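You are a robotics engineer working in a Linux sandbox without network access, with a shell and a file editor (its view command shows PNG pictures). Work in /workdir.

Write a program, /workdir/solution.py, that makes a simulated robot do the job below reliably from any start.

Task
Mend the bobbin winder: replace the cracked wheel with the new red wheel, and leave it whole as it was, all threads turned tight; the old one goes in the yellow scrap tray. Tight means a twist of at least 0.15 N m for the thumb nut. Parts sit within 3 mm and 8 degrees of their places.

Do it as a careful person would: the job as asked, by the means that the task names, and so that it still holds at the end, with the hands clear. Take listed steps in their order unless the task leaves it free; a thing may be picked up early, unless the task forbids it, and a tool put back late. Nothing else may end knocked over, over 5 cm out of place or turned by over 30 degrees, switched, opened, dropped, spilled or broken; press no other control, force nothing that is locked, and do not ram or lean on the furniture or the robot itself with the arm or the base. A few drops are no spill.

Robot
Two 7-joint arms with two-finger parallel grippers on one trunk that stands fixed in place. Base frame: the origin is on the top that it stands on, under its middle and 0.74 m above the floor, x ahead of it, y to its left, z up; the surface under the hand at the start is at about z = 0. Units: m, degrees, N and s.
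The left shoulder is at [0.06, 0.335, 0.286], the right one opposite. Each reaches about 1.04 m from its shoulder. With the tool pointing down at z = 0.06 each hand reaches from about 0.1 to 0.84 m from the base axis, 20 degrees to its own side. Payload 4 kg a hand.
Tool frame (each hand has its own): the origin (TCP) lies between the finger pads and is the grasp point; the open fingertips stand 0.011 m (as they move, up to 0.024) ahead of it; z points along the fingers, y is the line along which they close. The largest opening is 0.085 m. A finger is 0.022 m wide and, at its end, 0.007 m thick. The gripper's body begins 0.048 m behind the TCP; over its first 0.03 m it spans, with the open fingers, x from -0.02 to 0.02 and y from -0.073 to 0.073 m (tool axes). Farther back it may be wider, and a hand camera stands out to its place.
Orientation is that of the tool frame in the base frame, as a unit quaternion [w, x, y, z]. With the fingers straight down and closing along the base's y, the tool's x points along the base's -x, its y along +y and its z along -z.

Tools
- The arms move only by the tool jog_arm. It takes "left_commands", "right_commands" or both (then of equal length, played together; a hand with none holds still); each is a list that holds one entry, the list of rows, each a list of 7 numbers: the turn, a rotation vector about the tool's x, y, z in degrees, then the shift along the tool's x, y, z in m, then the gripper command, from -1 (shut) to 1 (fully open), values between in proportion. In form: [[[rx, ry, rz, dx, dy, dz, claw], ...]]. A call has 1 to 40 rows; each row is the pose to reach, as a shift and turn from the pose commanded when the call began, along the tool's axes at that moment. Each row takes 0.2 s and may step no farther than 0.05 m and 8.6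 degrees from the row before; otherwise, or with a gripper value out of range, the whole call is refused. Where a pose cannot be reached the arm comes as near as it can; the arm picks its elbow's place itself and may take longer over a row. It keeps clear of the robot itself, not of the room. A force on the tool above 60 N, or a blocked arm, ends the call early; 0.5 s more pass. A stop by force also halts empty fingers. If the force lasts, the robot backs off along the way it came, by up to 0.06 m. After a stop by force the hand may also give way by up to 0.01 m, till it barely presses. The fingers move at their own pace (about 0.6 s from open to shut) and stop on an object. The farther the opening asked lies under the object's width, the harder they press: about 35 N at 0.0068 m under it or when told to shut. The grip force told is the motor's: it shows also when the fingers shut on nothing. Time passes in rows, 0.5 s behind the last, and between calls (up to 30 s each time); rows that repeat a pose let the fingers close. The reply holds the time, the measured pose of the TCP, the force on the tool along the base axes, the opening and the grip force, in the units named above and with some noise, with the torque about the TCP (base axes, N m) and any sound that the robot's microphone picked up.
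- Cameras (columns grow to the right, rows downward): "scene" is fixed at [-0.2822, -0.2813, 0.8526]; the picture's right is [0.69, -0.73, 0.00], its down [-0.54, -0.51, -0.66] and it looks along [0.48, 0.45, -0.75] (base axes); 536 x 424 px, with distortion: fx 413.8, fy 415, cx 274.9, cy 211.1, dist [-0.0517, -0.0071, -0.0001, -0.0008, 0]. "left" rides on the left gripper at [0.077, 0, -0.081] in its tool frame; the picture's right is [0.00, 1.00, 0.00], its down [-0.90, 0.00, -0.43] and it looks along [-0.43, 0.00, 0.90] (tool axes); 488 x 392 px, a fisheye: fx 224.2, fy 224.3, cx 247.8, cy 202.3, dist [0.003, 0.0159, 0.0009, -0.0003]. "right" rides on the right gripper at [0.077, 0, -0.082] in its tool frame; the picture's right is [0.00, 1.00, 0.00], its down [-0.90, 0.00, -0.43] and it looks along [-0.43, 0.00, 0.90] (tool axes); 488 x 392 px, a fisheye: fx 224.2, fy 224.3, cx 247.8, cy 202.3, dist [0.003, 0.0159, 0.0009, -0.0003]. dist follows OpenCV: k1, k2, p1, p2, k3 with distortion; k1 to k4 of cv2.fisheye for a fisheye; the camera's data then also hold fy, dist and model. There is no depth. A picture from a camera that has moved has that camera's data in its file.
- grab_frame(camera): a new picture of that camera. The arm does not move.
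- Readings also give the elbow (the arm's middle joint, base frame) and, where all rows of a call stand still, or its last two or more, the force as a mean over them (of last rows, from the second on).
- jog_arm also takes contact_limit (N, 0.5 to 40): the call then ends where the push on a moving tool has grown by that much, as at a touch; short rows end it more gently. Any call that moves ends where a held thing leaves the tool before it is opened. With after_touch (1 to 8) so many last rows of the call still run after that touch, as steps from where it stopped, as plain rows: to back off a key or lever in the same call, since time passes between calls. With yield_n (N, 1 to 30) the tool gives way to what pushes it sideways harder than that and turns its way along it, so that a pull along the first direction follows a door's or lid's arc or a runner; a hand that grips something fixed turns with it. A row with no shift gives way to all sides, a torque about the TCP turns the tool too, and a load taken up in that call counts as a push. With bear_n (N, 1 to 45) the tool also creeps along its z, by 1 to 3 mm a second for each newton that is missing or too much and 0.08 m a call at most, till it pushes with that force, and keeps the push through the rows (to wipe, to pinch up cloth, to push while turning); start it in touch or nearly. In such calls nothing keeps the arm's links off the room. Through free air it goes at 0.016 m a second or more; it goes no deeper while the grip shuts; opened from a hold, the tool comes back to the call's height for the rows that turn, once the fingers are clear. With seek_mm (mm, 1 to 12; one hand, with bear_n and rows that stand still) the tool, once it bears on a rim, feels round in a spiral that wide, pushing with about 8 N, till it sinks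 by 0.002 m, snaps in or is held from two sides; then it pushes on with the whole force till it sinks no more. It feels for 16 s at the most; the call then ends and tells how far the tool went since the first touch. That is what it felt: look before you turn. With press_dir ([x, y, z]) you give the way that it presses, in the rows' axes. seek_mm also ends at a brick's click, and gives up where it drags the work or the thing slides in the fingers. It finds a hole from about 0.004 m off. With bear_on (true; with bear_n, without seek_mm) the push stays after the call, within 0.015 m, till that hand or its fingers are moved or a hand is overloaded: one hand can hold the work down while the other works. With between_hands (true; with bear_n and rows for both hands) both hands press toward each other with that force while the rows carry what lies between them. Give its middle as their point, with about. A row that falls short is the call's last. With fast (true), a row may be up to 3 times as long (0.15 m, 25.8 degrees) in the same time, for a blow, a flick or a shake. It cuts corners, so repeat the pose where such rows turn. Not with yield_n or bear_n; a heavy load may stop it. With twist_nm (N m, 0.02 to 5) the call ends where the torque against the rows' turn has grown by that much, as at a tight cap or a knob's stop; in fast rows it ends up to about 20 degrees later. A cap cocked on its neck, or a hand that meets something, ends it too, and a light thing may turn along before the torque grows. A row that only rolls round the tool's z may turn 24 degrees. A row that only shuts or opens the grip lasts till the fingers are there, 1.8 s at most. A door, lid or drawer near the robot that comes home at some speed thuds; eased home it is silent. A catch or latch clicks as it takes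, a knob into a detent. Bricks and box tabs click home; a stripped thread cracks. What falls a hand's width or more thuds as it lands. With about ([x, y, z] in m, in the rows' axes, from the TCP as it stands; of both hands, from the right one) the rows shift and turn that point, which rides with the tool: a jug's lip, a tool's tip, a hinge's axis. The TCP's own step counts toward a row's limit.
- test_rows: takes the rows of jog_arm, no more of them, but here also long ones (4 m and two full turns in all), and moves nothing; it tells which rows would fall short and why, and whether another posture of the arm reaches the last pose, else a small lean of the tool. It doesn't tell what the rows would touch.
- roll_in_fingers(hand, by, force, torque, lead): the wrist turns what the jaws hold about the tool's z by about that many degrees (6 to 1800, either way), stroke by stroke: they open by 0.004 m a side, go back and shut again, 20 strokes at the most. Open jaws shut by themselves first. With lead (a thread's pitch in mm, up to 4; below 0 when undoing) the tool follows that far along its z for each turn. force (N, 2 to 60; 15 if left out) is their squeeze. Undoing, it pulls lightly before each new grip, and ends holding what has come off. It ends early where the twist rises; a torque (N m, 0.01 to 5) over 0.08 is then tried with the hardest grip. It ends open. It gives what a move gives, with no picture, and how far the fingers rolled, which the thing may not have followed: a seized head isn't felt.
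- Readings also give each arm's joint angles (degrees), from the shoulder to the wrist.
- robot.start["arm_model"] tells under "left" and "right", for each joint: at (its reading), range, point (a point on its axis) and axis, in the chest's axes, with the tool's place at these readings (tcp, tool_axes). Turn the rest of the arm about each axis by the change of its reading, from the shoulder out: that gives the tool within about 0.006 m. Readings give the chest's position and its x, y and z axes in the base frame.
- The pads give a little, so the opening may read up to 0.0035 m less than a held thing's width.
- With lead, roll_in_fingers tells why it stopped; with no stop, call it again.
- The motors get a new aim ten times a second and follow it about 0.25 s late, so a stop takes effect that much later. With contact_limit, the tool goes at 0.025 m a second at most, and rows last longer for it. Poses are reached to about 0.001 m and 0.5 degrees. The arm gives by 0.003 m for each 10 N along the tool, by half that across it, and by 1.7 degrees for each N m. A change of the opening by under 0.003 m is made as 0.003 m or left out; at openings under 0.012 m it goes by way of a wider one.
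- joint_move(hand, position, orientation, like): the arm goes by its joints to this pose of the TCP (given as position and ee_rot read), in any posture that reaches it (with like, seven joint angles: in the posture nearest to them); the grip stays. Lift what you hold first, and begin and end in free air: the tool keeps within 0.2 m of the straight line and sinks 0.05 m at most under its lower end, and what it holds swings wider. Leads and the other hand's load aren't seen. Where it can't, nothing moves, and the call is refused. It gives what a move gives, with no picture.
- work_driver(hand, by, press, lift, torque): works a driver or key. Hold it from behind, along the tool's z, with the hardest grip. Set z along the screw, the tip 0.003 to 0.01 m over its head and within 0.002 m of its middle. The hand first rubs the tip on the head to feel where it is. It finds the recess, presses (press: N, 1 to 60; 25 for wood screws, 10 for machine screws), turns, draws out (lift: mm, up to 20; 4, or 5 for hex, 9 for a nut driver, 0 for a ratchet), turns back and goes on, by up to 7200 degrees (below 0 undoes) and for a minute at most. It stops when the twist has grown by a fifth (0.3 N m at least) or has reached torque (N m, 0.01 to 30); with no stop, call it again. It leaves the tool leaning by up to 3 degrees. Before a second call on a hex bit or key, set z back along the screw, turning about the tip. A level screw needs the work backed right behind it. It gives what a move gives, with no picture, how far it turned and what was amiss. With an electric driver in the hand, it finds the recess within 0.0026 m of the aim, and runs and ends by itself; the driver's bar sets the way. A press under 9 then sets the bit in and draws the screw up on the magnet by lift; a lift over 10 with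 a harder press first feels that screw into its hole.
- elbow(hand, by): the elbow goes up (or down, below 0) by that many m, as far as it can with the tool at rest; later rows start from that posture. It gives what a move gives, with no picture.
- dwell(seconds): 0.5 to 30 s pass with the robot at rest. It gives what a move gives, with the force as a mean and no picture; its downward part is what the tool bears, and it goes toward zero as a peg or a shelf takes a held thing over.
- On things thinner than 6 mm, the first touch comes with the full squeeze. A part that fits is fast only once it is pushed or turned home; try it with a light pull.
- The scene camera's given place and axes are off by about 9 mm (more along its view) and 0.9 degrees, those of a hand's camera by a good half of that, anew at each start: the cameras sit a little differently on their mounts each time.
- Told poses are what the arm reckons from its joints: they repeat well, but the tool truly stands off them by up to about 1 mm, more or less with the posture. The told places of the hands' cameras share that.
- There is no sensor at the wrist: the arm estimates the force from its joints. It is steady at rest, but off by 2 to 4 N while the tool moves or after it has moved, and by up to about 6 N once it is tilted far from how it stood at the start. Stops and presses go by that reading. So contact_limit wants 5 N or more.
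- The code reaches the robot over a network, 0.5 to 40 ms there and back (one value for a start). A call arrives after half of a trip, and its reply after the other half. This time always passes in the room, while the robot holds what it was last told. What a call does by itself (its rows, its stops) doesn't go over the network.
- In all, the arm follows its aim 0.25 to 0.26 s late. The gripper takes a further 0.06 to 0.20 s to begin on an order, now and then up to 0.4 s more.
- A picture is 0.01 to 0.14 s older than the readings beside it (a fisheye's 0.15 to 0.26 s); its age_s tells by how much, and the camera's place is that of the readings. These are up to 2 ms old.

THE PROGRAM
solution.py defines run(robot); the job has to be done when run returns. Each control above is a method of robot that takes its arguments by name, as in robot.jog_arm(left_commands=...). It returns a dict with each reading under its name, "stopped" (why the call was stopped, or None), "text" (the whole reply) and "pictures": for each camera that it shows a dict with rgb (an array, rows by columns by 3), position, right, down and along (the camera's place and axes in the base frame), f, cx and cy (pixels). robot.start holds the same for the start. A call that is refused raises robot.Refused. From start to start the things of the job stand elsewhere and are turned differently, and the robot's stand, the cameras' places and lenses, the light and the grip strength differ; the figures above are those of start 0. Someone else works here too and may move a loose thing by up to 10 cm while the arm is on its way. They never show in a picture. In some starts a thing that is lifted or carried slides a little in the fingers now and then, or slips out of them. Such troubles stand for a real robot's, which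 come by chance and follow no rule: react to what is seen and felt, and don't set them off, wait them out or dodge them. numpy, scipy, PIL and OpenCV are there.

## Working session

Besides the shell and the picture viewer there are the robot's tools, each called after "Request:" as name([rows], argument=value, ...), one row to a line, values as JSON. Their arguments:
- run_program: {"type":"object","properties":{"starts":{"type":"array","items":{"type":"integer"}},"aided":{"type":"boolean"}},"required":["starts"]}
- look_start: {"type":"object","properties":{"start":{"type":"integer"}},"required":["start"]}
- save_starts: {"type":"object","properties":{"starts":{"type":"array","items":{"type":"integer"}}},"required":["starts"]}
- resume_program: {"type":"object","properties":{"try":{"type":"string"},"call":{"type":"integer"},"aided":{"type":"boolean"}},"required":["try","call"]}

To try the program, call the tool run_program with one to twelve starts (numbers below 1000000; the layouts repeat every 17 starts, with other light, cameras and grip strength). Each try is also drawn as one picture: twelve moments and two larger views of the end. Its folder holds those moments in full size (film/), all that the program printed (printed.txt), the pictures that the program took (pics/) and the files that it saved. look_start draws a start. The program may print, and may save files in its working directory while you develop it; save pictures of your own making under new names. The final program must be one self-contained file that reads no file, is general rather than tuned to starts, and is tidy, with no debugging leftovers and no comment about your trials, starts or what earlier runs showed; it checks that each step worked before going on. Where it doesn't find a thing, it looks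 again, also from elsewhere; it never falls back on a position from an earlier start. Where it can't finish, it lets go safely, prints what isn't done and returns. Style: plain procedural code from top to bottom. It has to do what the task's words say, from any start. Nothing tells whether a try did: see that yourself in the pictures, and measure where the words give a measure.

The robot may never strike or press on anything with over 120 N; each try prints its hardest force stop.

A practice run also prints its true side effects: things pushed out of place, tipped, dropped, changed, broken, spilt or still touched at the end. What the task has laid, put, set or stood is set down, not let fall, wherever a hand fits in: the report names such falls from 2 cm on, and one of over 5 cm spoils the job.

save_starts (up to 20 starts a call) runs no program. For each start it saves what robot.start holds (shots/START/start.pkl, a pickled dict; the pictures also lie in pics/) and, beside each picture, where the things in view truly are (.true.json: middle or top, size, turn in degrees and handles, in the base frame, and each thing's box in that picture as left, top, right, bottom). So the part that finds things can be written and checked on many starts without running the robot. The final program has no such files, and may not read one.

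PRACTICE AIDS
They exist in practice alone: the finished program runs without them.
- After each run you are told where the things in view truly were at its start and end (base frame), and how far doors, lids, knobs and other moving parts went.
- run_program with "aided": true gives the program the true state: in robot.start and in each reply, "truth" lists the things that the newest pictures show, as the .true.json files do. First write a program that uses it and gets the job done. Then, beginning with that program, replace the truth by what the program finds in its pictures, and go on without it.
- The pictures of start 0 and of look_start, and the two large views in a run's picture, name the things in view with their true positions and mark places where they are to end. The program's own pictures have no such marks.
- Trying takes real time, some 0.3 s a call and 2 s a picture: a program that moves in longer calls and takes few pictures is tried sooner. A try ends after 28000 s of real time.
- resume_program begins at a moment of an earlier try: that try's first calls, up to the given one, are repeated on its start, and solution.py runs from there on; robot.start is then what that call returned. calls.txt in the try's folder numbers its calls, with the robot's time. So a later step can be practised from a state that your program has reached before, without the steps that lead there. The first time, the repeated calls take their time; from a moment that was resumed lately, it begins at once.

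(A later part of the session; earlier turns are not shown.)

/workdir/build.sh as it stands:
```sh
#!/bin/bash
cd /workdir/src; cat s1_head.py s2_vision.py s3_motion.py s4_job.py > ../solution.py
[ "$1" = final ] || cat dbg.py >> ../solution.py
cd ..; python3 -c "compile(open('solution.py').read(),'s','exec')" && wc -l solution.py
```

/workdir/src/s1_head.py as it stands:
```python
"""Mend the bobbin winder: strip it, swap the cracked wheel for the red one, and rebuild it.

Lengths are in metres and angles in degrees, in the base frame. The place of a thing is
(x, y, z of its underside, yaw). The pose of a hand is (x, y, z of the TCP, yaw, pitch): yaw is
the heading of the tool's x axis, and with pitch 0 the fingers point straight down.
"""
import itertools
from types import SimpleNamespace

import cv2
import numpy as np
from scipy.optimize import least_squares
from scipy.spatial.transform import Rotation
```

```bash
cd /workdir && head -c 29000 src/s4_job.py
```

```text
# ---------------------------------------------------------------- getting to know the table

OUTLOOKS = [(0.27, 0.15), (0.38, 0.03), (0.2, 0.08)]
MAP_CORNER, MAP_CELL, MAP_SIZE = np.array([-0.2, -0.7]), 0.004, (225, 350)


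def look(arm):
    return make_view(arm.robot.grab_frame(camera=arm.name)["pictures"][arm.name], arm.mount)


def look_round(job, arm, outlook):
    """Three pictures from high over the table, across from the arm's shoulder."""
    side = -np.sign(arm.shoulder[1])
    spot = np.array([outlook[0], side * outlook[1]])
    views = []
    for turn in (80, 0, -80):
        travel(job, arm, np.array([*spot, HIGH, bearing(spot - arm.shoulder[:2]) + side * turn, 0]))
        views.append(look(arm))
    return views


def survey(job):
    """Find the winder and the leaflet that stands near it."""
    for outlook in OUTLOOKS:
        views = look_round(job, job.worker, outlook)
        winder, score = locate(views, WINDER, (0.3, 0, 0, 0), (0.3, 0.6, 0, 180), 0.018)
        if score > 1.25:
            leaflet, score = locate(views, LEAFLET, winder, (0.4, 0.4, 0, 90), 0.03)
            job.places["winder"] = winder
            if score > 0.6:
                job.places["leaflet"] = leaflet
            return views
    raise Stuck("the winder was not found")


def seat_of(winder, name):
    along, z = PARTS[name].seat
    return np.array([*placed(winder, [[along, 0, z]])[0], winder[3]])


def fit_mount(views, winder):
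    """The hand camera's error and the winder's place that best explain where its parts show."""
    fit = np.array([0, 0, 0, 0, 0, 0, winder[0], winder[1], np.radians(winder[3])])
    winder_of = lambda fit: np.array([fit[6], fit[7], 0, np.degrees(fit[8])])

    def misfit(fit):
        misses = []
        for view, name, ray in sightings:
            position, axes = remounted(*view.told, fit[:6])
            seat, ray = seat_of(winder_of(fit), name), axes @ ray
            drop = seat[2] + 0.012 - position[2]
            misses.append((position + ray * drop / ray[2])[:2] - seat[:2])
        return np.concatenate([*misses, 0.02 * fit[:3], 0.01 * fit[3:6]])

    for reach in (0.004, 0.002):
        sightings = []
        for view in views:
            view.position, view.axes = remounted(*view.told, fit[:6])
            seen = winder_of(fit)
            if not fit[:6].any():
                seen = locate([view], WINDER, seen, (0.018, 0.018, 0, 4), 0.004)[0]
            for name in ("bobbin", "crank", *NUTS):
                place, score = locate([view], PARTS[name].shape, seat_of(seen, name), (reach, reach, 0, 0), 0.002)
                if score > PARTS[name].seen:
                    sightings.append((view, name, (place[:3] + [0, 0, 0.012] - view.position) @ view.axes))
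        result = least_squares(misfit, fit, loss="cauchy", f_scale=0.0005)
        fit = result.x
    if np.sum(np.hypot(*result.fun[:-6].reshape(-1, 2).T) < 0.0008) < 8:
        raise Setback("the winder's parts were not seen well enough")
    return fit[:6], winder_of(fit)


def calibrate(job):
    """Look at the winder from close by, with the wrist turned every way."""
    arm, winder = job.worker, job.places["winder"]
    lengthwise = winder[3] + 180 * (abs(wrist_turn(arm, np.array([*winder, 0]))) > 90)
    side = np.sign(wrist_turn(arm, measured(arm))) or 1
    views = []
    for along, turn in ((-0.05, 90 * side), (0.05, 90 * side), (0, 0), (0.02, -90 * side)):
        changes = np.arange(-60, 61, 15)
        poses = np.array([[*placed(winder, [[along, 0, 0.125]])[0], lengthwise + turn + change, 0]
                          for change in changes])
        pose = choose(job, arm, poses, abs(changes) / 15, WIDE_OPEN, least=0.005, above=np.array)
        if pose is not None:
            travel(job, arm, pose, WIDE_OPEN)
            views.append(look(arm))
    arm.mount, job.places["winder"] = fit_mount(views, winder)
    arm.calibrated = True


def map_bare_table(views):
    """For each cell of the table's plane, how far it is to the nearest that is not bare wood."""
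    cells = grid(range(MAP_SIZE[0]), range(MAP_SIZE[1])) * MAP_CELL + MAP_CORNER
    cells = np.pad(cells, ((0, 0), (0, 1))).reshape(*MAP_SIZE, 3)
    wood = [cv2.medianBlur(sample(view, view.colours[WOOD], cells), 3) > 0.5 for view in views]
    return MAP_CELL * cv2.distanceTransform(np.uint8(np.any(wood, axis=0)), cv2.DIST_L2, 5)


def bare_room(job, points):
    cells = np.clip(np.round((points[..., :2] - MAP_CORNER) / MAP_CELL).astype(int), 0, np.array(MAP_SIZE) - 1)
    return job.bare[cells[..., 0], cells[..., 1]]


def search(job, view, name, around, reach):
    """The best sighting of a thing within reach of a place, and by how much it counts as seen."""
    blocks = obstacles(job, [name])
    if name == "tray":
        place, score = locate([view], TRAY, (*around[:2], 0, 0), (reach, reach, 0, 90), 0.014)
        return place, score - 0.9
    thing, best = PARTS[name], (around, -1.0)
    levels = {0.0, TRAY_FLOOR} if name == "cracked wheel" else {0.0}
    if name in job.fallen:
        levels |= {TRAY_FLOOR, 0.012, 0.026, 0.043}
    step = thing.width / 6 if reach < 0.2 else thing.width / 5
    for level in levels:
        place, score = locate(
            [view], thing.shape if level else thing.loose, (*around[:2], level, 0), (reach, reach, 0, thing.turns),
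            step, lambda places: abs(surface_under(places[:, :2], blocks) - level) < 0.002)
        best = max(best, (place, score - thing.seen - (0 if level else 0.3)), key=lambda found: found[1])
    return best


def sight(view, name, place, reach):
    """Like search, for a part that should be very near the place and at its height."""
    thing = PARTS[name]
    turn = thing.turns and np.degrees(reach / thing.shape.radius)
    place, score = locate([view], thing.shape, place, (reach, reach, 0, turn), 0.002)
    return place, score - thing.seen


def look_elsewhere(job, arm, name):
    """Look for a thing from all round where it was last, then from high over the whole table."""
    last = job.places.get(name, job.places["winder"])
    for way in (0, 120, 240):
        poses = grid([0], [0], [0.14, 0.18, 0.22], np.arange(0, 360, 15), [-25, 0, 25])
        poses[:, :2] = last[:2] + 0.06 * heading(way) - 0.04 * heading(poses[:, 3])
        pose = choose(job, arm, poses, abs(wrap(poses[:, 3] - way)) / 60 + 10 * poses[:, 2], arm.opening,
                      least=0.015, above=np.array)
        if pose is not None:
            travel(job, arm, pose)
            place, margin = search(job, look(arm), name, last, 0.19)
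            if margin > 0:
                return place
    for outlook in OUTLOOKS:
        sightings = [search(job, view, name, last, 0.45) for view in look_round(job, arm, outlook)]
        place, margin = max(sightings, key=lambda found: found[1])
        if margin > 0:
            return place
    raise Stuck(f"the {name} was not found")


def find(job, arm, name):
    """Look for a thing from over its last place. Tells whether it is still there, or nearly."""
    last, view = job.places[name], look(arm)
    place, margin = search(job, view, name, last, 0.14)
    if name in PARTS:
        guesses = [last, job.seats[name]] if name in job.fallen else [last]
        for guess in guesses:
            near, near_margin = sight(view, name, guess, 0.008)
            if near_margin > max(0, margin - 0.05):
                place, margin = near, near_margin + 0.05
    if margin <= 0:
        job.places[name] = look_elsewhere(job, arm, name)
        return False
    turned = name in ("cover", "tray") and abs(wrap(2 * (place[3] - last[3]))) > 12
    stayed = np.linalg.norm(place[:3] - last[:3]) < 0.012 and not turned
    if arm.calibrated or not stayed:
        job.places[name] = place
    return stayed


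def check_hold(arm):
    """Measure in a picture where the load sits between the fingers."""
    view, load, thing = look(arm), arm.load, PARTS[arm.load.name]
    upright = arm.rotation.as_matrix() * [1, -1, -1]
    view.position, view.axes = (view.position - arm.position) @ upright, upright.T @ view.axes
    guess = np.array([*(load.offset * [1, -1, -1]), load.turn])
    turn = 2 if thing.length else thing.turns and 15
    place, score = locate([view], thing.shape, guess, (0.009, 0.0005, 0, turn), 0.001)
    lower, lower_score = locate([view], thing.shape, guess - [0, 0, 0.003, 0], (0.009, 0.0005, 0.003, turn), 0.0015)
    if lower_score > score + 0.06:
        place, score = lower, lower_score
    if score > 0.6 * thing.seen:
        load.offset, load.turn = place[:3] * [1, -1, -1], place[3]


# ---------------------------------------------------------------- picking up and setting down

ALL_YAWS = np.arange(0, 360, 15)
ALL_PITCHES = (0, -8, 8, -16, 16, -24, 24, -32, 32)
TIP_GAP = 0.0025


def use(job, arm):
    """Only one hand at a time is over the table."""
    if job.active is not arm:
        go_home(job, job.active)
        job.active = arm


def grip_poses(place, width, yaws, pitches):
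    """Poses with the fingertips just over the underside of a part."""
    poses = grid([place[0]], [place[1]], [place[2] + TIP_GAP], yaws, pitches)
    lean = np.sin(np.radians(poses[:, 4]))
    poses[:, :2] += 0.008 * lean[:, None] * heading(poses[:, 3])
    poses[:, 2] += 0.009 * abs(lean)
    poses[:, :3] -= tips_ahead(width) * tool_axes(poses)[..., 2]
    return poses


def carrying(load, places, yaws, pitches):
    """Poses that bring a load to each of the places."""
    poses = np.array([[*place[:3], yaw, pitch] for place in places for yaw in yaws for pitch in pitches])
    poses[:, :3] -= tool_axes(poses) @ load.offset
    return poses


def plan_grip(job, arm, name, pitches, opening):
    thing, place, costs = PARTS[name], job.places[name], 0
    if name in job.seated:
        yaws, pitches = ALL_YAWS if name in NUTS else place[3] + thing.grip + np.array([0, 180]), [0]
    elif thing.turns:
        yaws = place[3] - job.turns[name] + (np.array([0, 180]) if thing.length else ALL_YAWS)
    else:
        yaws = ALL_YAWS
    poses = grip_poses(place, thing.width, yaws, pitches)
    if thing.turns and name not in job.seated:
        costs = abs(wrap(poses[:, 3] - yaws[0])) / 15
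    return choose(job, arm, poses, costs, opening, [name], least=-0.002)


def pick(job, arm, name, pitches):
    """Take a part up, unscrewing it if need be. Tells False if this hand cannot get at it."""
    use(job, arm)
    thing = PARTS[name]
    opening = thing.width + (0.012 if name in NUTS else 0.016 if arm.calibrated else 0.024)
    for _ in range(5):
        pose, planned = plan_grip(job, arm, name, pitches, opening), job.places[name]
        if pose is None:
            return False
        travel(job, arm, hover(pose), opening)
        if name in job.seated or find(job, arm, name):
            break
    else:
        raise Setback(f"the {name} did not show twice in the same place")
    place = job.places[name]
    yaw = pose[3] + (wrap(2 * (place[3] - planned[3])) / 2 if thing.length else 0)
    pose = grip_poses(place, thing.width, [yaw], [pose[4]])[0]
    move(job, arm, [raised(pose, 0.025)])
    for _ in range(2):
        if arm.position[2] > pose[2] + 0.003:
            feel(job, arm, at_height(pose, min(arm.position[2], pose[2] + 0.003)), pose, 8)
    if arm.position[2] < pose[2] + 0.003:
        grip(job, arm, 0)
    if arm.opening or abs(arm.width - thing.width) > 0.004:
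        grip(job, arm, opening)
        if name not in job.threaded:
            job.seated.discard(name)
            job.fallen.add(name)
        raise Setback(f"the fingers did not close on the {name}")
    if name in job.threaded:
        unscrew(job, arm, name, pose)
        return True
    hold(job, arm, name, place, pose[4])
    if name in job.seated:
        job.turns[name] = arm.load.turn
        if feel(job, arm, pose, raised(pose, thing.engages + 0.003), 16, 0.003):
            feel(job, arm, pose, pose, 8)
            let_go(job, arm, opening, place)
            raise Setback(f"the {name} did not come off")
        job.seated.discard(name)
    move(job, arm, [hover(pose)], step=0.012)
    return True


def hold(job, arm, name, place, pitch):
    """Note that the hand now has the part that was at the place, centred by the jaws."""
    offset = arm.rotation.inv().apply(place[:3] - arm.position) * [1, 0, 1]
    turn = wrap(place[3] - measured(arm)[3])
    turn = 180 * round(turn / 180) if PARTS[name].length else turn
    arm.load = SimpleNamespace(name=name, offset=offset, turn=turn, pitch=pitch)
    job.fallen.discard(name)
    del job.places[name]


def let_go(job, arm, opening, place):
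    job.places[arm.load.name], arm.load = place, None
    grip(job, arm, opening)


def take(job, name, arms):
    for arm in arms:
        if pick(job, arm, name, ALL_PITCHES):
            return
    raise Stuck(f"neither hand can reach the {name}")


def set_down(job, arm, pose, floor, play):
    """Lower the load at the pose until it rests on something, and let go of it."""
    name = arm.load.name
    move(job, arm, [raised(pose, 0.035)])
    for _ in range(3):
        touched = feel(job, arm, at_height(pose, min(arm.position[2], pose[2] + 0.008)), raised(pose, -0.008), 6)
        if arm.position[2] < pose[2] + 0.009:
            break
    place = load_place(arm)
    if not touched or arm.position[2] > pose[2] + 0.009:
        job.taken += blocks_of(name, place)
        raise Setback(f"there was no footing for the {name}")
    place[2] = floor
    let_go(job, arm, PARTS[name].width + play, place)
    move(job, arm, [hover(pose)], step=0.015)


def parking_pose(job, arm, load, near, taker):
    """A pose for setting a load down on bare table, near a place and in the taker's reach."""
    thing, winder = PARTS[load.name], job.places["winder"]
    ticks = np.arange(-0.36, 0.361, 0.015)
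    places = grid(winder[0] + ticks, winder[1] + ticks, [0], winder[3] + (ALL_YAWS if thing.length else np.zeros(1)))
    places = places[bare_room(job, places) > thing.width / 2 + 0.015]
    rims = placed(places, thing.rim)
    blocks = np.vstack([obstacles(job), *job.taken, *job.reserved])
    room = np.minimum(bare_room(job, rims), beside(rims, blocks).min(axis=-1)).min(axis=-1)
    from_taker = np.hypot(*(places[:, :2] - taker.shoulder[:2]).T)
    usable = (room > 0.015) & (from_taker > (0.26 if taker is job.worker else 0.17)) & (from_taker < 0.7)
    costs = 8 * np.hypot(*(places[:, :2] - near[:2]).T) - 80 * np.minimum(room, 0.04)
    if taker is not arm:
        costs += 30 * np.maximum(0, 0.2 - np.hypot(*(places[:, :2] - job.helper.shoulder[:2]).T))
    best = np.flatnonzero(usable)[np.argsort(costs[usable])][:4000 if thing.length else 250]
    if not len(best):
        return None
    if thing.length:
        poses = np.vstack([carrying(load, [place], [place[3] - load.turn], [load.pitch]) for place in places[best]])
    else:
        poses = carrying(load, places[best], ALL_YAWS, [load.pitch])
    costs = np.repeat(costs[best], len(poses) // len(best)) + abs(wrap(poses[:, 3] - measured(arm)[3])) / 200
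    return choose(job, arm, poses, costs, thing.width + 0.016, least=0.008)


def park(job, arm, near, taker):
    pose = parking_pose(job, arm, arm.load, near, taker)
    if pose is None:
        raise Stuck(f"there is no room to set the {arm.load.name} down")
    travel(job, arm, hover(pose))
    set_down(job, arm, pose, 0, 0.014)


def fetch(job, name):
    """Get a part level into the working hand, by way of a handier spot if it lies awkwardly."""
    for _ in range(7):
        arm = job.active
        if arm.load and arm is job.worker and not arm.load.pitch:
            return
        if arm.load:
            park(job, arm, job.places["winder"], job.worker)
        elif not pick(job, job.worker, name, [0]):
            take(job, name, [job.worker, job.helper])
    raise Stuck(f"the {name} could not be brought within reach")


# ---------------------------------------------------------------- the thumb nuts

STROKE = 150
THREAD_TURN = 360 * THREAD_LENGTH / THREAD_PITCH


def stroke_middle(job, arm, pose):
    """The yaw about which the hand can swing a whole stroke at a nut."""
    balls, blocks = hand_balls(arm, 0.038), obstacles(job)
    outward = pose[3] - wrist_turn(arm, pose)
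    sweeps = [grid(*pose[:3, None], outward + offset + np.linspace(-0.5, 0.5, 11) * (STROKE + 10), [0])
              for offset in (0, -20, 20, -40, 40, -60, 60)]
    sweeps.sort(key=lambda sweep: -min(0.025, clearance(sweep, balls[balls[:, 3] > 0.02], blocks).min()))
    for sweep in sweeps:
        if robot_agrees(arm, [sweep[0], sweep[-1]]):
            return sweep[5, 3]
    raise Stuck("there is no room to turn a thumb nut")


def nut_pose(job, name, yaw, unscrewed):
    """The grip on a nut that is so many degrees up its thread."""
    lift = THREAD_PITCH * np.clip(unscrewed, 0, THREAD_TURN) / 360
    return raised(grip_poses(job.seats[name], PARTS[name].width, [yaw], [0])[0], lift)


def regrip(job, arm, pose):
    """Open round a nut and swing to the pose."""
    here = pose_of(*arm.aim)
    centred = np.array([*pose[:3], here[3], 0])
    poses = np.vstack([path(arm, [here, centred], 0.003), path(arm, [centred, pose], turn=16)])
    if follow(job, arm, poses, 0.036):
        raise Setback("the hand was blocked at a thumb nut")


def stroke(job, arm, name, middle, way, unscrewed, **options):
    """Turn a nut by one stroke, up (way 1) or down (-1). Tells how far, and if it was stopped."""
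    start = nut_pose(job, name, middle - way * STROKE / 2, unscrewed)
    end = nut_pose(job, name, middle + way * STROKE / 2, unscrewed + way * STROKE)
    regrip(job, arm, start)
    stopped = follow(job, arm, path(arm, [start, end], turn=16), 0, free=False, **options)
    if abs(arm.width - PARTS[name].width) > 0.004:
        del job.threaded[name]
        job.seated.discard(name)
        job.fallen.add(name)
        raise Setback(f"the {name} is not on its stud")
    return abs(wrap(measured(arm)[3] - start[3])), stopped


def lifts_off(job, arm):
    """Pull lightly at the nut in the fingers."""
    here = measured(arm)
    feel(job, arm, here, raised(here, 0.011), 7)
    return arm.position[2] > here[2] + 0.005


def unscrew(job, arm, name, pose):
    middle = stroke_middle(job, arm, pose)
    limit = job.threaded[name] + 2 * THREAD_TURN
    while job.threaded[name] < limit:
        job.threaded[name] += stroke(job, arm, name, middle, 1, job.threaded[name])[0]
        if job.threaded[name] > THREAD_TURN + STROKE / 2:
            resting = arm.position[2]
            if lifts_off(job, arm):
                lift = THREAD_LENGTH + arm.position[2] - resting
                hold(job, arm, name, job.seats[name] + [0, 0, lift, 0], 0)
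                del job.threaded[name]
                job.seated.discard(name)
                move(job, arm, [hover(at_height(measured(arm), pose[2]))], step=0.012)
                return
    raise Stuck(f"the {name} does not come off")


def start_thread(job, arm, name):
    """Stand the nut in the hand on its stud and turn it until the thread holds it."""
    on_tip = job.seats[name] + [0, 0, THREAD_LENGTH, 0]
    pose = choose(job, arm, carrying(arm.load, [on_tip], ALL_YAWS, [0]), 0, PARTS[name].width)
    if pose is None:
        raise Stuck(f"the {name}'s stud is out of reach")
    travel(job, arm, hover(pose))
    middle = stroke_middle(job, arm, pose)
    yaws = middle + np.linspace(0.5, -0.5, 20) * STROKE
    for attempt in range(3):
        move(job, arm, [hover(carrying(arm.load, [on_tip], yaws[:1], [0])[0])])
        check_hold(arm)
        pose = carrying(arm.load, [on_tip], yaws[:1], [0])[0]
        move(job, arm, [raised(pose, 0.012)], step=0.015)
        feel(job, arm, raised(pose, 0.006), raised(pose, -0.005), 5, 0.001)
        if attempt or arm.position[2] > pose[2] + 0.0012:
            seek(job, arm, 5)
        follow(job, arm, carrying(arm.load, [load_place(arm)], yaws[1:], [0]), free=False, bear_n=4)
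        if not lifts_off(job, arm):
            let_go(job, arm, 0.036, job.seats[name])
            job.threaded[name] = THREAD_TURN - STROKE
            job.seated.add(name)
            return
        rise(job, arm)
    raise Setback(f"the {name} did not take the thread")


def twist_reaches(job, arm, name, middle, torque):
    regrip(job, arm, nut_pose(job, name, middle + STROKE / 4, 0))
    reply = arm.robot.roll_in_fingers(hand=arm.name, by=60, force=25, torque=torque, lead=1000 * THREAD_PITCH)
    take_reading(arm, reply, 1)
    arm.opening = arm.width
    return "torque asked" in (reply["stopped"] or "")


def screw_down(job, arm, name):
    """Run a nut down its thread and tighten it."""
    pose = nut_pose(job, name, 0, job.threaded[name])
    if np.linalg.norm(arm.position - pose[:3]) > 0.012:
        pose = plan_grip(job, arm, name, [0], 0.038)
        if pose is None:
            raise Stuck(f"the {name} is out of reach")
        travel(job, arm, hover(pose), 0.038)
        feel(job, arm, raised(pose, 0.008), raised(pose, 0.006), 8)
    middle = stroke_middle(job, arm, measured(arm))
    while job.threaded[name] > -THREAD_TURN / 2:
        turned, stopped = stroke(job, arm, name, middle, -1, job.threaded[name], twist_nm=0.2)
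        job.threaded[name] -= turned
        if job.threaded[name] < -2 * STROKE or (stopped and job.threaded[name] < 2 * STROKE):
            twist_reaches(job, arm, name, middle, 0.32)
            if twist_reaches(job, arm, name, middle, 0.32) or twist_reaches(job, arm, name, middle, 0.2):
                job.threaded[name] = 0
                move(job, arm, [hover(measured(arm))], step=0.015)
                return
    raise Stuck(f"the {name} does not get tight")


# ---------------------------------------------------------------- the steps of the job

def seek(job, arm, force):
    """Let the part in the hand feel round for its pin."""
    jog(arm, still_rows(arm, 2), 1, bear_n=force, seek_mm=3)
    check_load(job, arm)


def push_home(job, arm, pose, engages):
    """Lower a part onto its pin. Tells how far it stays over its seat."""
    move(job, arm, [raised(pose, engages + 0.006)], step=0.015)
    here = pose
    for attempt in range(3):
        start = at_height(here, min(arm.position[2], pose[2] + engages + 0.003))
        feel(job, arm, start, at_height(here, pose[2] - 0.004), 6, 0.002)
        if arm.position[2] > pose[2] + 0.002 and attempt < 2:
            before = arm.position[2]
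            seek(job, arm, 7)
            if attempt and arm.position[2] > before - 0.001:
                break
        if arm.position[2] < pose[2] + 0.002:
            break
        here = measured(arm)
    return arm.position[2] - pose[2]


def put_on(job, arm, name):
    """Slide the part in the hand onto its pin and make sure that it sits."""
    thing, seat = PARTS[name], job.seats[name]
    if thing.turns:
        changes = np.array([0] if thing.length else [0, -60, 60, -120, 120, 180])
        yaws, costs = seat[3] - arm.load.turn + changes, abs(changes) / 10
    else:
        yaws, costs = seat[3] + np.array([0, 180]), 0
    pose = choose(job, arm, carrying(arm.load, [seat], yaws, [0]), costs, thing.width, least=-0.004)
    if pose is None:
        raise Stuck(f"the seat of the {name} is out of reach")
    travel(job, arm, hover(pose))
    facing = pose[3] + arm.load.turn
    for twist in (0, 20, -20) if name == "crank" else (0, 0, 0):
        check_hold(arm)
        yaw = facing - arm.load.turn if thing.turns else pose[3]
        pose = carrying(arm.load, [seat], [yaw + twist], [0])[0]
        short = push_home(job, arm, pose, thing.engages)
        if short < min(0.006, thing.engages - 0.005):
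            break
        feel(job, arm, measured(arm), at_height(measured(arm), pose[2] + thing.engages + 0.004), 16, 0.003)
        move(job, arm, [hover(pose)], step=0.015)
    else:
        raise Setback(f"the {name} did not go onto its pin")
    if twist:
        follow(job, arm, carrying(arm.load, [load_place(arm)], yaw + twist * np.linspace(0.8, 0, 5), [0]), free=False)
    let_go(job, arm, thing.width + 0.014, np.array([*seat[:3], facing]))
    move(job, arm, [hover(pose)], step=0.015)
    place, margin = sight(look(arm), name, job.places[name], 0.006)
    off = apart(place, seat)
    if (margin > 0.1 and off > 0.0035) if short < 0.002 else (margin < 0 or off > 0.0015):
        job.fallen.add(name)
        raise Setback(f"the {name} does not sit right")
    job.seated.add(name)


def put_in_tray(job, arm):
    """Set the wheel in the hand down in the tray. Tells False if this hand cannot reach it."""
    name, load = arm.load.name, arm.load
    for _ in range(4):
        places = placed(job.places["tray"], grid([0, -0.012, 0.012, -0.022, 0.022], [0, -0.012, 0.012], [TRAY_FLOOR]))
        poses = carrying(load, places, ALL_YAWS, load.pitch + np.array([0, -7, 7, -14, 14, -21, 21]))
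        poses[:, 2] += 0.017 * abs(np.sin(np.radians(poses[:, 4] - load.pitch)))
        walls = np.array(blocks_of("tray", job.places["tray"])[1:])
        room = clearance(poses, hand_balls(arm, 0.044), walls)
        poses, room = poses[room > 0.004], room[room > 0.004]
        costs = abs(poses[:, 4] - load.pitch) / 10 - 200 * np.minimum(room, 0.012)
        pose = choose(job, arm, poses, costs, 0.044, ["tray"], least=0.008)
        if pose is None:
            return False
        planned = job.places["tray"]
        travel(job, arm, raised(hover(pose), 0.02))
        if find(job, arm, "tray"):
            break
    else:
        raise Setback("the tray did not show twice in the same place")
    pose[:2] += job.places["tray"][:2] - planned[:2]
    set_down(job, arm, pose, TRAY_FLOOR, 0.009)
    find(job, arm, "tray")
    find(job, arm, name)
    if beside(job.places[name], np.array(blocks_of("tray", job.places["tray"])[:1]))[0] > -0.005:
        job.fallen.add(name)
        raise Setback(f"the {name} is not in the tray")
    return True


def take_off(job, name):
    fetch(job, name)
    if name == "cover":
        job.reserved = []
    park(job, job.worker, job.places["winder"], job.worker)


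def scrap(job, name):
    """Bring a part to the tray; where one hand cannot, it sets the part down for the other."""
    for _ in range(3):
        arms = [job.worker, job.helper] if job.active is job.worker else [job.helper, job.worker]
        if not job.active.load:
            take(job, name, arms)
        if put_in_tray(job, job.active):
            return
        other = job.helper if job.active is job.worker else job.worker
        park(job, job.active, job.places["tray"], other)
        use(job, other)
    raise Stuck("neither hand can reach the tray")


def put_back(job, name):
    if name not in job.threaded:
        fetch(job, name)
        (start_thread if name in NUTS else put_on)(job, job.worker, name)
    if name in NUTS:
        screw_down(job, job.worker, name)


def get_ready(job):
    """Clear the idle hand away, learn where everything is, and keep room for the cover."""
    move(job, job.helper, [at_height(measured(job.helper), job.helper.home[2]), job.helper.home])
    move(job, job.worker, [at_height(measured(job.worker), HIGH)])
    surveyor, views = job.worker, survey(job)
    spans = [apart(seat_of(job.places["winder"], name), surveyor.shoulder) for name in NUTS]
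    if min(spans) < 0.25 or max(spans) > 0.71:
        job.worker, job.helper = job.helper, job.worker
        use(job, job.worker)
    calibrate(job)
    job.seats = {name: seat_of(job.places["winder"], name) for name in PARTS}
    job.seated = set(PARTS) - {"red wheel"}
    job.places.update({name: job.seats[name] for name in job.seated})
    for view in views:
        view.position, view.axes = remounted(*view.told, surveyor.mount)
    if "leaflet" in job.places:
        job.places["leaflet"] = locate(views, LEAFLET, job.places["leaflet"], (0.03, 0.03, 0, 4), 0.008)[0]
    job.bare = map_bare_table(views)
    for name in ("tray", "red wheel"):
        sightings = [search(job, view, name, job.places["winder"], 0.45) for view in views]
        place, margin = max(sightings, key=lambda found: found[1])
        job.places[name] = place if margin > 0 else look_elsewhere(job, job.worker, name)
    cover = SimpleNamespace(name="cover", offset=np.array([0, 0, 0.025]), turn=0, pitch=0)
    pose = parking_pose(job, job.worker, cover, job.places["winder"], job.worker)
    if pose is None:
        raise Stuck("there is no room to set the cover down")
    job.reserved = blocks_of("cover", np.array([*pose[:2], 0, pose[3]]))


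STEPS = [
    ("find the winder, the red wheel and the tray", get_ready, ()),
    *[(f"take off the {name}", take_off, (name,)) for name in ("bobbin", "crank", *NUTS, "cover")],
    ("put the cracked wheel in the tray", scrap, ("cracked wheel",)),
    *[(f"fit the {name}", put_back, (name,)) for name in ("red wheel", "cover", *NUTS, "crank", "bobbin")]]


def persist(job, step, arguments):
    for _ in range(6):
        try:
            rise(job, job.active)
     
```

```bash
cd /workdir && tail -c +28900 src/s4_job.py; ./build.sh; ls runs
```

```text
st(job, step, arguments):
    for _ in range(6):
        try:
            rise(job, job.active)
            return step(job, *arguments)
        except Setback as setback:
            trouble = setback
            if not job.active.load:
                grip(job, job.active, max(job.active.opening, job.active.width + 0.008))
    raise Stuck(str(trouble))


def clear_hands(job):
    """Set down whatever is still held and take the hand away from the work."""
    arm = job.active
    for action in (lambda: rise(job, arm),
                   lambda: arm.load and park(job, arm, job.places["winder"], arm),
                   lambda: go_home(job, arm)):
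        try:
            action()
        except (Setback, Stuck, arm.robot.Refused) as trouble:
            print(f"While clearing the hands: {trouble}")


def run(robot):
    worker, helper = sorted((make_arm(robot, name) for name in SHOULDERS), key=lambda arm: abs(arm.position[1]))
    outward = np.sign(helper.shoulder[1])
    helper.home = np.array([0.315, 0.585 * outward, 0.4, 45 * outward, 0])
    worker.home = np.array([*worker.position[:2], HIGH, bearing(worker.position - worker.shoulder), 0])
    job = SimpleNamespace(worker=worker, helper=helper, active=worker, places={}, seats={}, turns={}, seated=set(),
                          threaded={name: 0 for name in NUTS}, fallen=set(), taken=[], reserved=[], bare=None)
    for index, (_, step, arguments) in enumerate(STEPS):
        try:
            persist(job, step, arguments)
        except (Stuck, robot.Refused) as trouble:
            clear_hands(job)
            print(f"Stopped because {trouble}. Not done: " + "; ".join(what for what, _, _ in STEPS[index:]) + ".")
            return
    clear_hands(job)
    print("The winder is mended and the cracked wheel is in the tray.")
1338 solution.py
002_start0
003_start0
004_start0
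005_start0
006_start0
007_start0
008_start1
008_start10
008_start11
008_start14
008_start16
008_start3
008_start4
008_start6
009_start0
009_start2
009_start3
009_start8
```

Request:
run_program(starts=[3,2,1,11], aided=true)

```text
start 3: the program ran to its end; ended at 760 s after 349 calls; force stops 0; side effects: none; picture: runs/010_start3/film.png
truly, at the start (base frame, m): drive wheel middle [0.185, 0.188, 0.034], turned -90.0 degrees; winding spindle middle [0.185, 0.116, 0.035], turned -90.0 degrees; red wheel middle [0.003, 0.21, 0.006], turned 159.0 degrees; winder cover middle [0.185, 0.159, 0.039], turned -90.0 degrees; crank wheel middle [0.185, 0.188, 0.06], turned -90.0 degrees; orange bobbin middle [0.185, 0.116, 0.05], turned -90.0 degrees; thumb nut middle [0.185, 0.249, 0.05], turned -90.0 degrees; thumb nut middle [0.185, 0.069, 0.05], turned -90.0 degrees; cracked wheel middle [0.185, 0.143, 0.02], turned -90.0 degrees; winder scrap top [0.145, -0.15, 0.004], turned -90.0 degrees; leaflet middle [0.478, 0.202, 0.133], turned -80.0 degrees; yellow scrap tray middle [0.145, -0.15, 0.013], turned -90.0 degrees
truly, at the end (base frame, m): drive wheel middle [0.185, 0.188, 0.034], turned -90.0 degrees; winding spindle middle [0.185, 0.116, 0.035], turned -90.0 degrees; red wheel middle [0.185, 0.143, 0.02], turned 128.0 degrees; winder cover middle [0.186, 0.159, 0.038], turned -90.0 degrees; crank wheel middle [0.185, 0.188, 0.06], turned -91.0 degrees; orange bobbin middle [0.184, 0.116, 0.05], turned -91.0 degrees; thumb nut middle [0.185, 0.249, 0.05], turned -24.0 degrees; thumb nut middle [0.185, 0.069, 0.05], turned -4.0 degrees; cracked wheel middle [0.147, -0.141, 0.01], turned -134.0 degrees; winder scrap top [0.145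, -0.15, 0.004], turned -90.0 degrees; leaflet middle [0.478, 0.202, 0.133], turned -80.0 degrees
The winder is mended and the cracked wheel is in the tray.

start 2: the program ran to its end; ended at 474 s after 230 calls; force stops 0; side effects: none; picture: runs/010_start2/film.png
truly, at the start (base frame, m): drive wheel middle [0.21, -0.231, 0.034], turned -45.0 degrees; red wheel middle [0.073, -0.126, 0.006], turned 15.0 degrees; winder cover middle [0.23, -0.252, 0.039], turned -45.0 degrees; crank wheel middle [0.21, -0.231, 0.06], turned -45.0 degrees; orange bobbin middle [0.261, -0.282, 0.05], turned -45.0 degrees; thumb nut middle [0.167, -0.188, 0.05], turned -45.0 degrees; thumb nut middle [0.294, -0.315, 0.05], turned -45.0 degrees; cracked wheel middle [0.242, -0.263, 0.02], turned -45.0 degrees; winder scrap top [0.367, -0.378, 0.004], turned 32.0 degrees; leaflet middle [0.371, -0.116, 0.133], turned -45.0 degrees; yellow scrap tray middle [0.367, -0.378, 0.013], turned 32.0 degrees
truly, at the end (base frame, m): drive wheel middle [0.21, -0.231, 0.034], turned -45.0 degrees; winding spindle middle [0.261, -0.282, 0.035], turned -45.0 degrees; red wheel middle [0.242, -0.263, 0.02], turned 103.0 degrees; winder cover middle [0.232, -0.252, 0.039], turned -45.0 degrees; crank wheel middle [0.14, -0.102, 0.016], turned -30.0 degrees; orange bobbin middle [0.186, -0.342, 0.006], turned -30.0 degrees; thumb nut middle [0.167, -0.188, 0.056], turned -108.0 degrees; thumb nut middle [0.095, -0.041, 0.007], turned 1.0 degrees; cracked wheel middle [0.376, -0.388, 0.01], turned -59.0 degrees; winder scrap top [0.367, -0.379, 0.004], turned 32.0 degrees; leaflet middle [0.371, -0.116, 0.133], turned -45.0 degrees; yellow scrap tray middle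 [0.367, -0.379, 0.013], turned 32.0 degrees
Stopped because row 2 steps farther than a row can; nothing moved. Not done: fit the first nut; fit the second nut; fit the crank; fit the bobbin.

start 1: the program ran to its end; ended at 382 s after 187 calls; force stops 0; side effects: none; picture: runs/010_start1/film.png
truly, at the start (base frame, m): drive wheel middle [0.21, -0.231, 0.034], turned -45.0 degrees; red wheel middle [0.001, -0.168, 0.006], turned -28.0 degrees; winder cover middle [0.23, -0.252, 0.039], turned -45.0 degrees; crank wheel middle [0.21, -0.231, 0.06], turned -45.0 degrees; orange bobbin middle [0.261, -0.282, 0.05], turned -45.0 degrees; thumb nut middle [0.167, -0.188, 0.05], turned -45.0 degrees; thumb nut middle [0.294, -0.315, 0.05], turned -45.0 degrees; cracked wheel middle [0.242, -0.263, 0.02], turned -45.0 degrees; winder scrap top [0.421, -0.499, 0.004], turned -45.0 degrees; leaflet middle [0.413, -0.079, 0.133], turned -33.0 degrees; yellow scrap tray middle [0.421, -0.499, 0.013], turned -45.0 degrees
truly, at the end (base frame, m): drive wheel middle [0.21, -0.231, 0.034], turned -45.0 degrees; winding spindle middle [0.261, -0.282, 0.035], turned -45.0 degrees; red wheel middle [0.001, -0.168, 0.006], turned -28.0 degrees; winder cover middle [0.397, -0.282, 0.005], turned -46.0 degrees; crank wheel middle [0.139, -0.088, 0.016], turned -30.0 degrees; orange bobbin middle [0.26, -0.162, 0.006], turned -90.0 degrees; thumb nut middle [0.184, -0.341, 0.007], turned -44.0 degrees; thumb nut middle [0.08, -0.177, 0.007], turned 1.0 degrees; cracked wheel middle [0.066, -0.102, 0.006], turned -30.0 degrees; winder scrap top [0.421, -0.499, 0.004], turned -45.0 degrees; leaflet middle [0.413, -0.079, 0.133], turned -33.0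 degrees; yellow scrap tray middle [0.421, -0.499, 0.013], turned -45.0 degrees
Stopped because there is no room to set the cracked wheel down. Not done: put the cracked wheel in the tray; fit the red wheel; fit the cover; fit the first nut; fit the second nut; fit the crank; fit the bobbin.

start 11: the program ran to its end; ended at 404 s after 175 calls; force stops 0; side effects: none; picture: runs/010_start11/film.png
truly, at the start (base frame, m): drive wheel middle [0.21, -0.231, 0.034], turned -45.0 degrees; red wheel middle [0.172, -0.412, 0.006], turned 58.0 degrees; winder cover middle [0.23, -0.252, 0.039], turned -45.0 degrees; crank wheel middle [0.21, -0.231, 0.06], turned -45.0 degrees; orange bobbin middle [0.261, -0.282, 0.05], turned -45.0 degrees; thumb nut middle [0.167, -0.188, 0.05], turned -45.0 degrees; thumb nut middle [0.294, -0.315, 0.05], turned -45.0 degrees; cracked wheel middle [0.242, -0.263, 0.02], turned -45.0 degrees; winder scrap top [0.421, -0.499, 0.004], turned -45.0 degrees; yellow scrap tray middle [0.421, -0.499, 0.013], turned -45.0 degrees; leaflet middle [0.328, -0.098, 0.133], turned -36.0 degrees
truly, at the end (base frame, m): drive wheel middle [0.21, -0.231, 0.034], turned -45.0 degrees; winding spindle middle [0.261, -0.282, 0.035], turned -45.0 degrees; red wheel middle [0.172, -0.412, 0.006], turned 58.0 degrees; winder cover middle [0.034, -0.179, 0.005], turned -135.0 degrees; crank wheel middle [-0.04, -0.132, 0.016], turned -45.0 degrees; orange bobbin middle [0.2, -0.343, 0.006], turned -60.0 degrees; thumb nut middle [0.169, -0.297, 0.007], turned -15.0 degrees; thumb nut middle [-0.086, -0.194, 0.007], turned -60.0 degrees; cracked wheel middle [-0.115, -0.118, 0.006], turned -45.0 degrees; winder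 scrap top [0.421, -0.499, 0.004], turned -45.0 degrees; leaflet middle [0.328, -0.098, 0.133], turned -36.0 degrees; yellow scrap tray middle [0.421, -0.499, 0.013], turned -45.0 degrees
Stopped because there is no room to set the cracked wheel down. Not done: put the cracked wheel in the tray; fit the red wheel; fit the cover; fit the first nut; fit the second nut; fit the crank; fit the bobbin.
```

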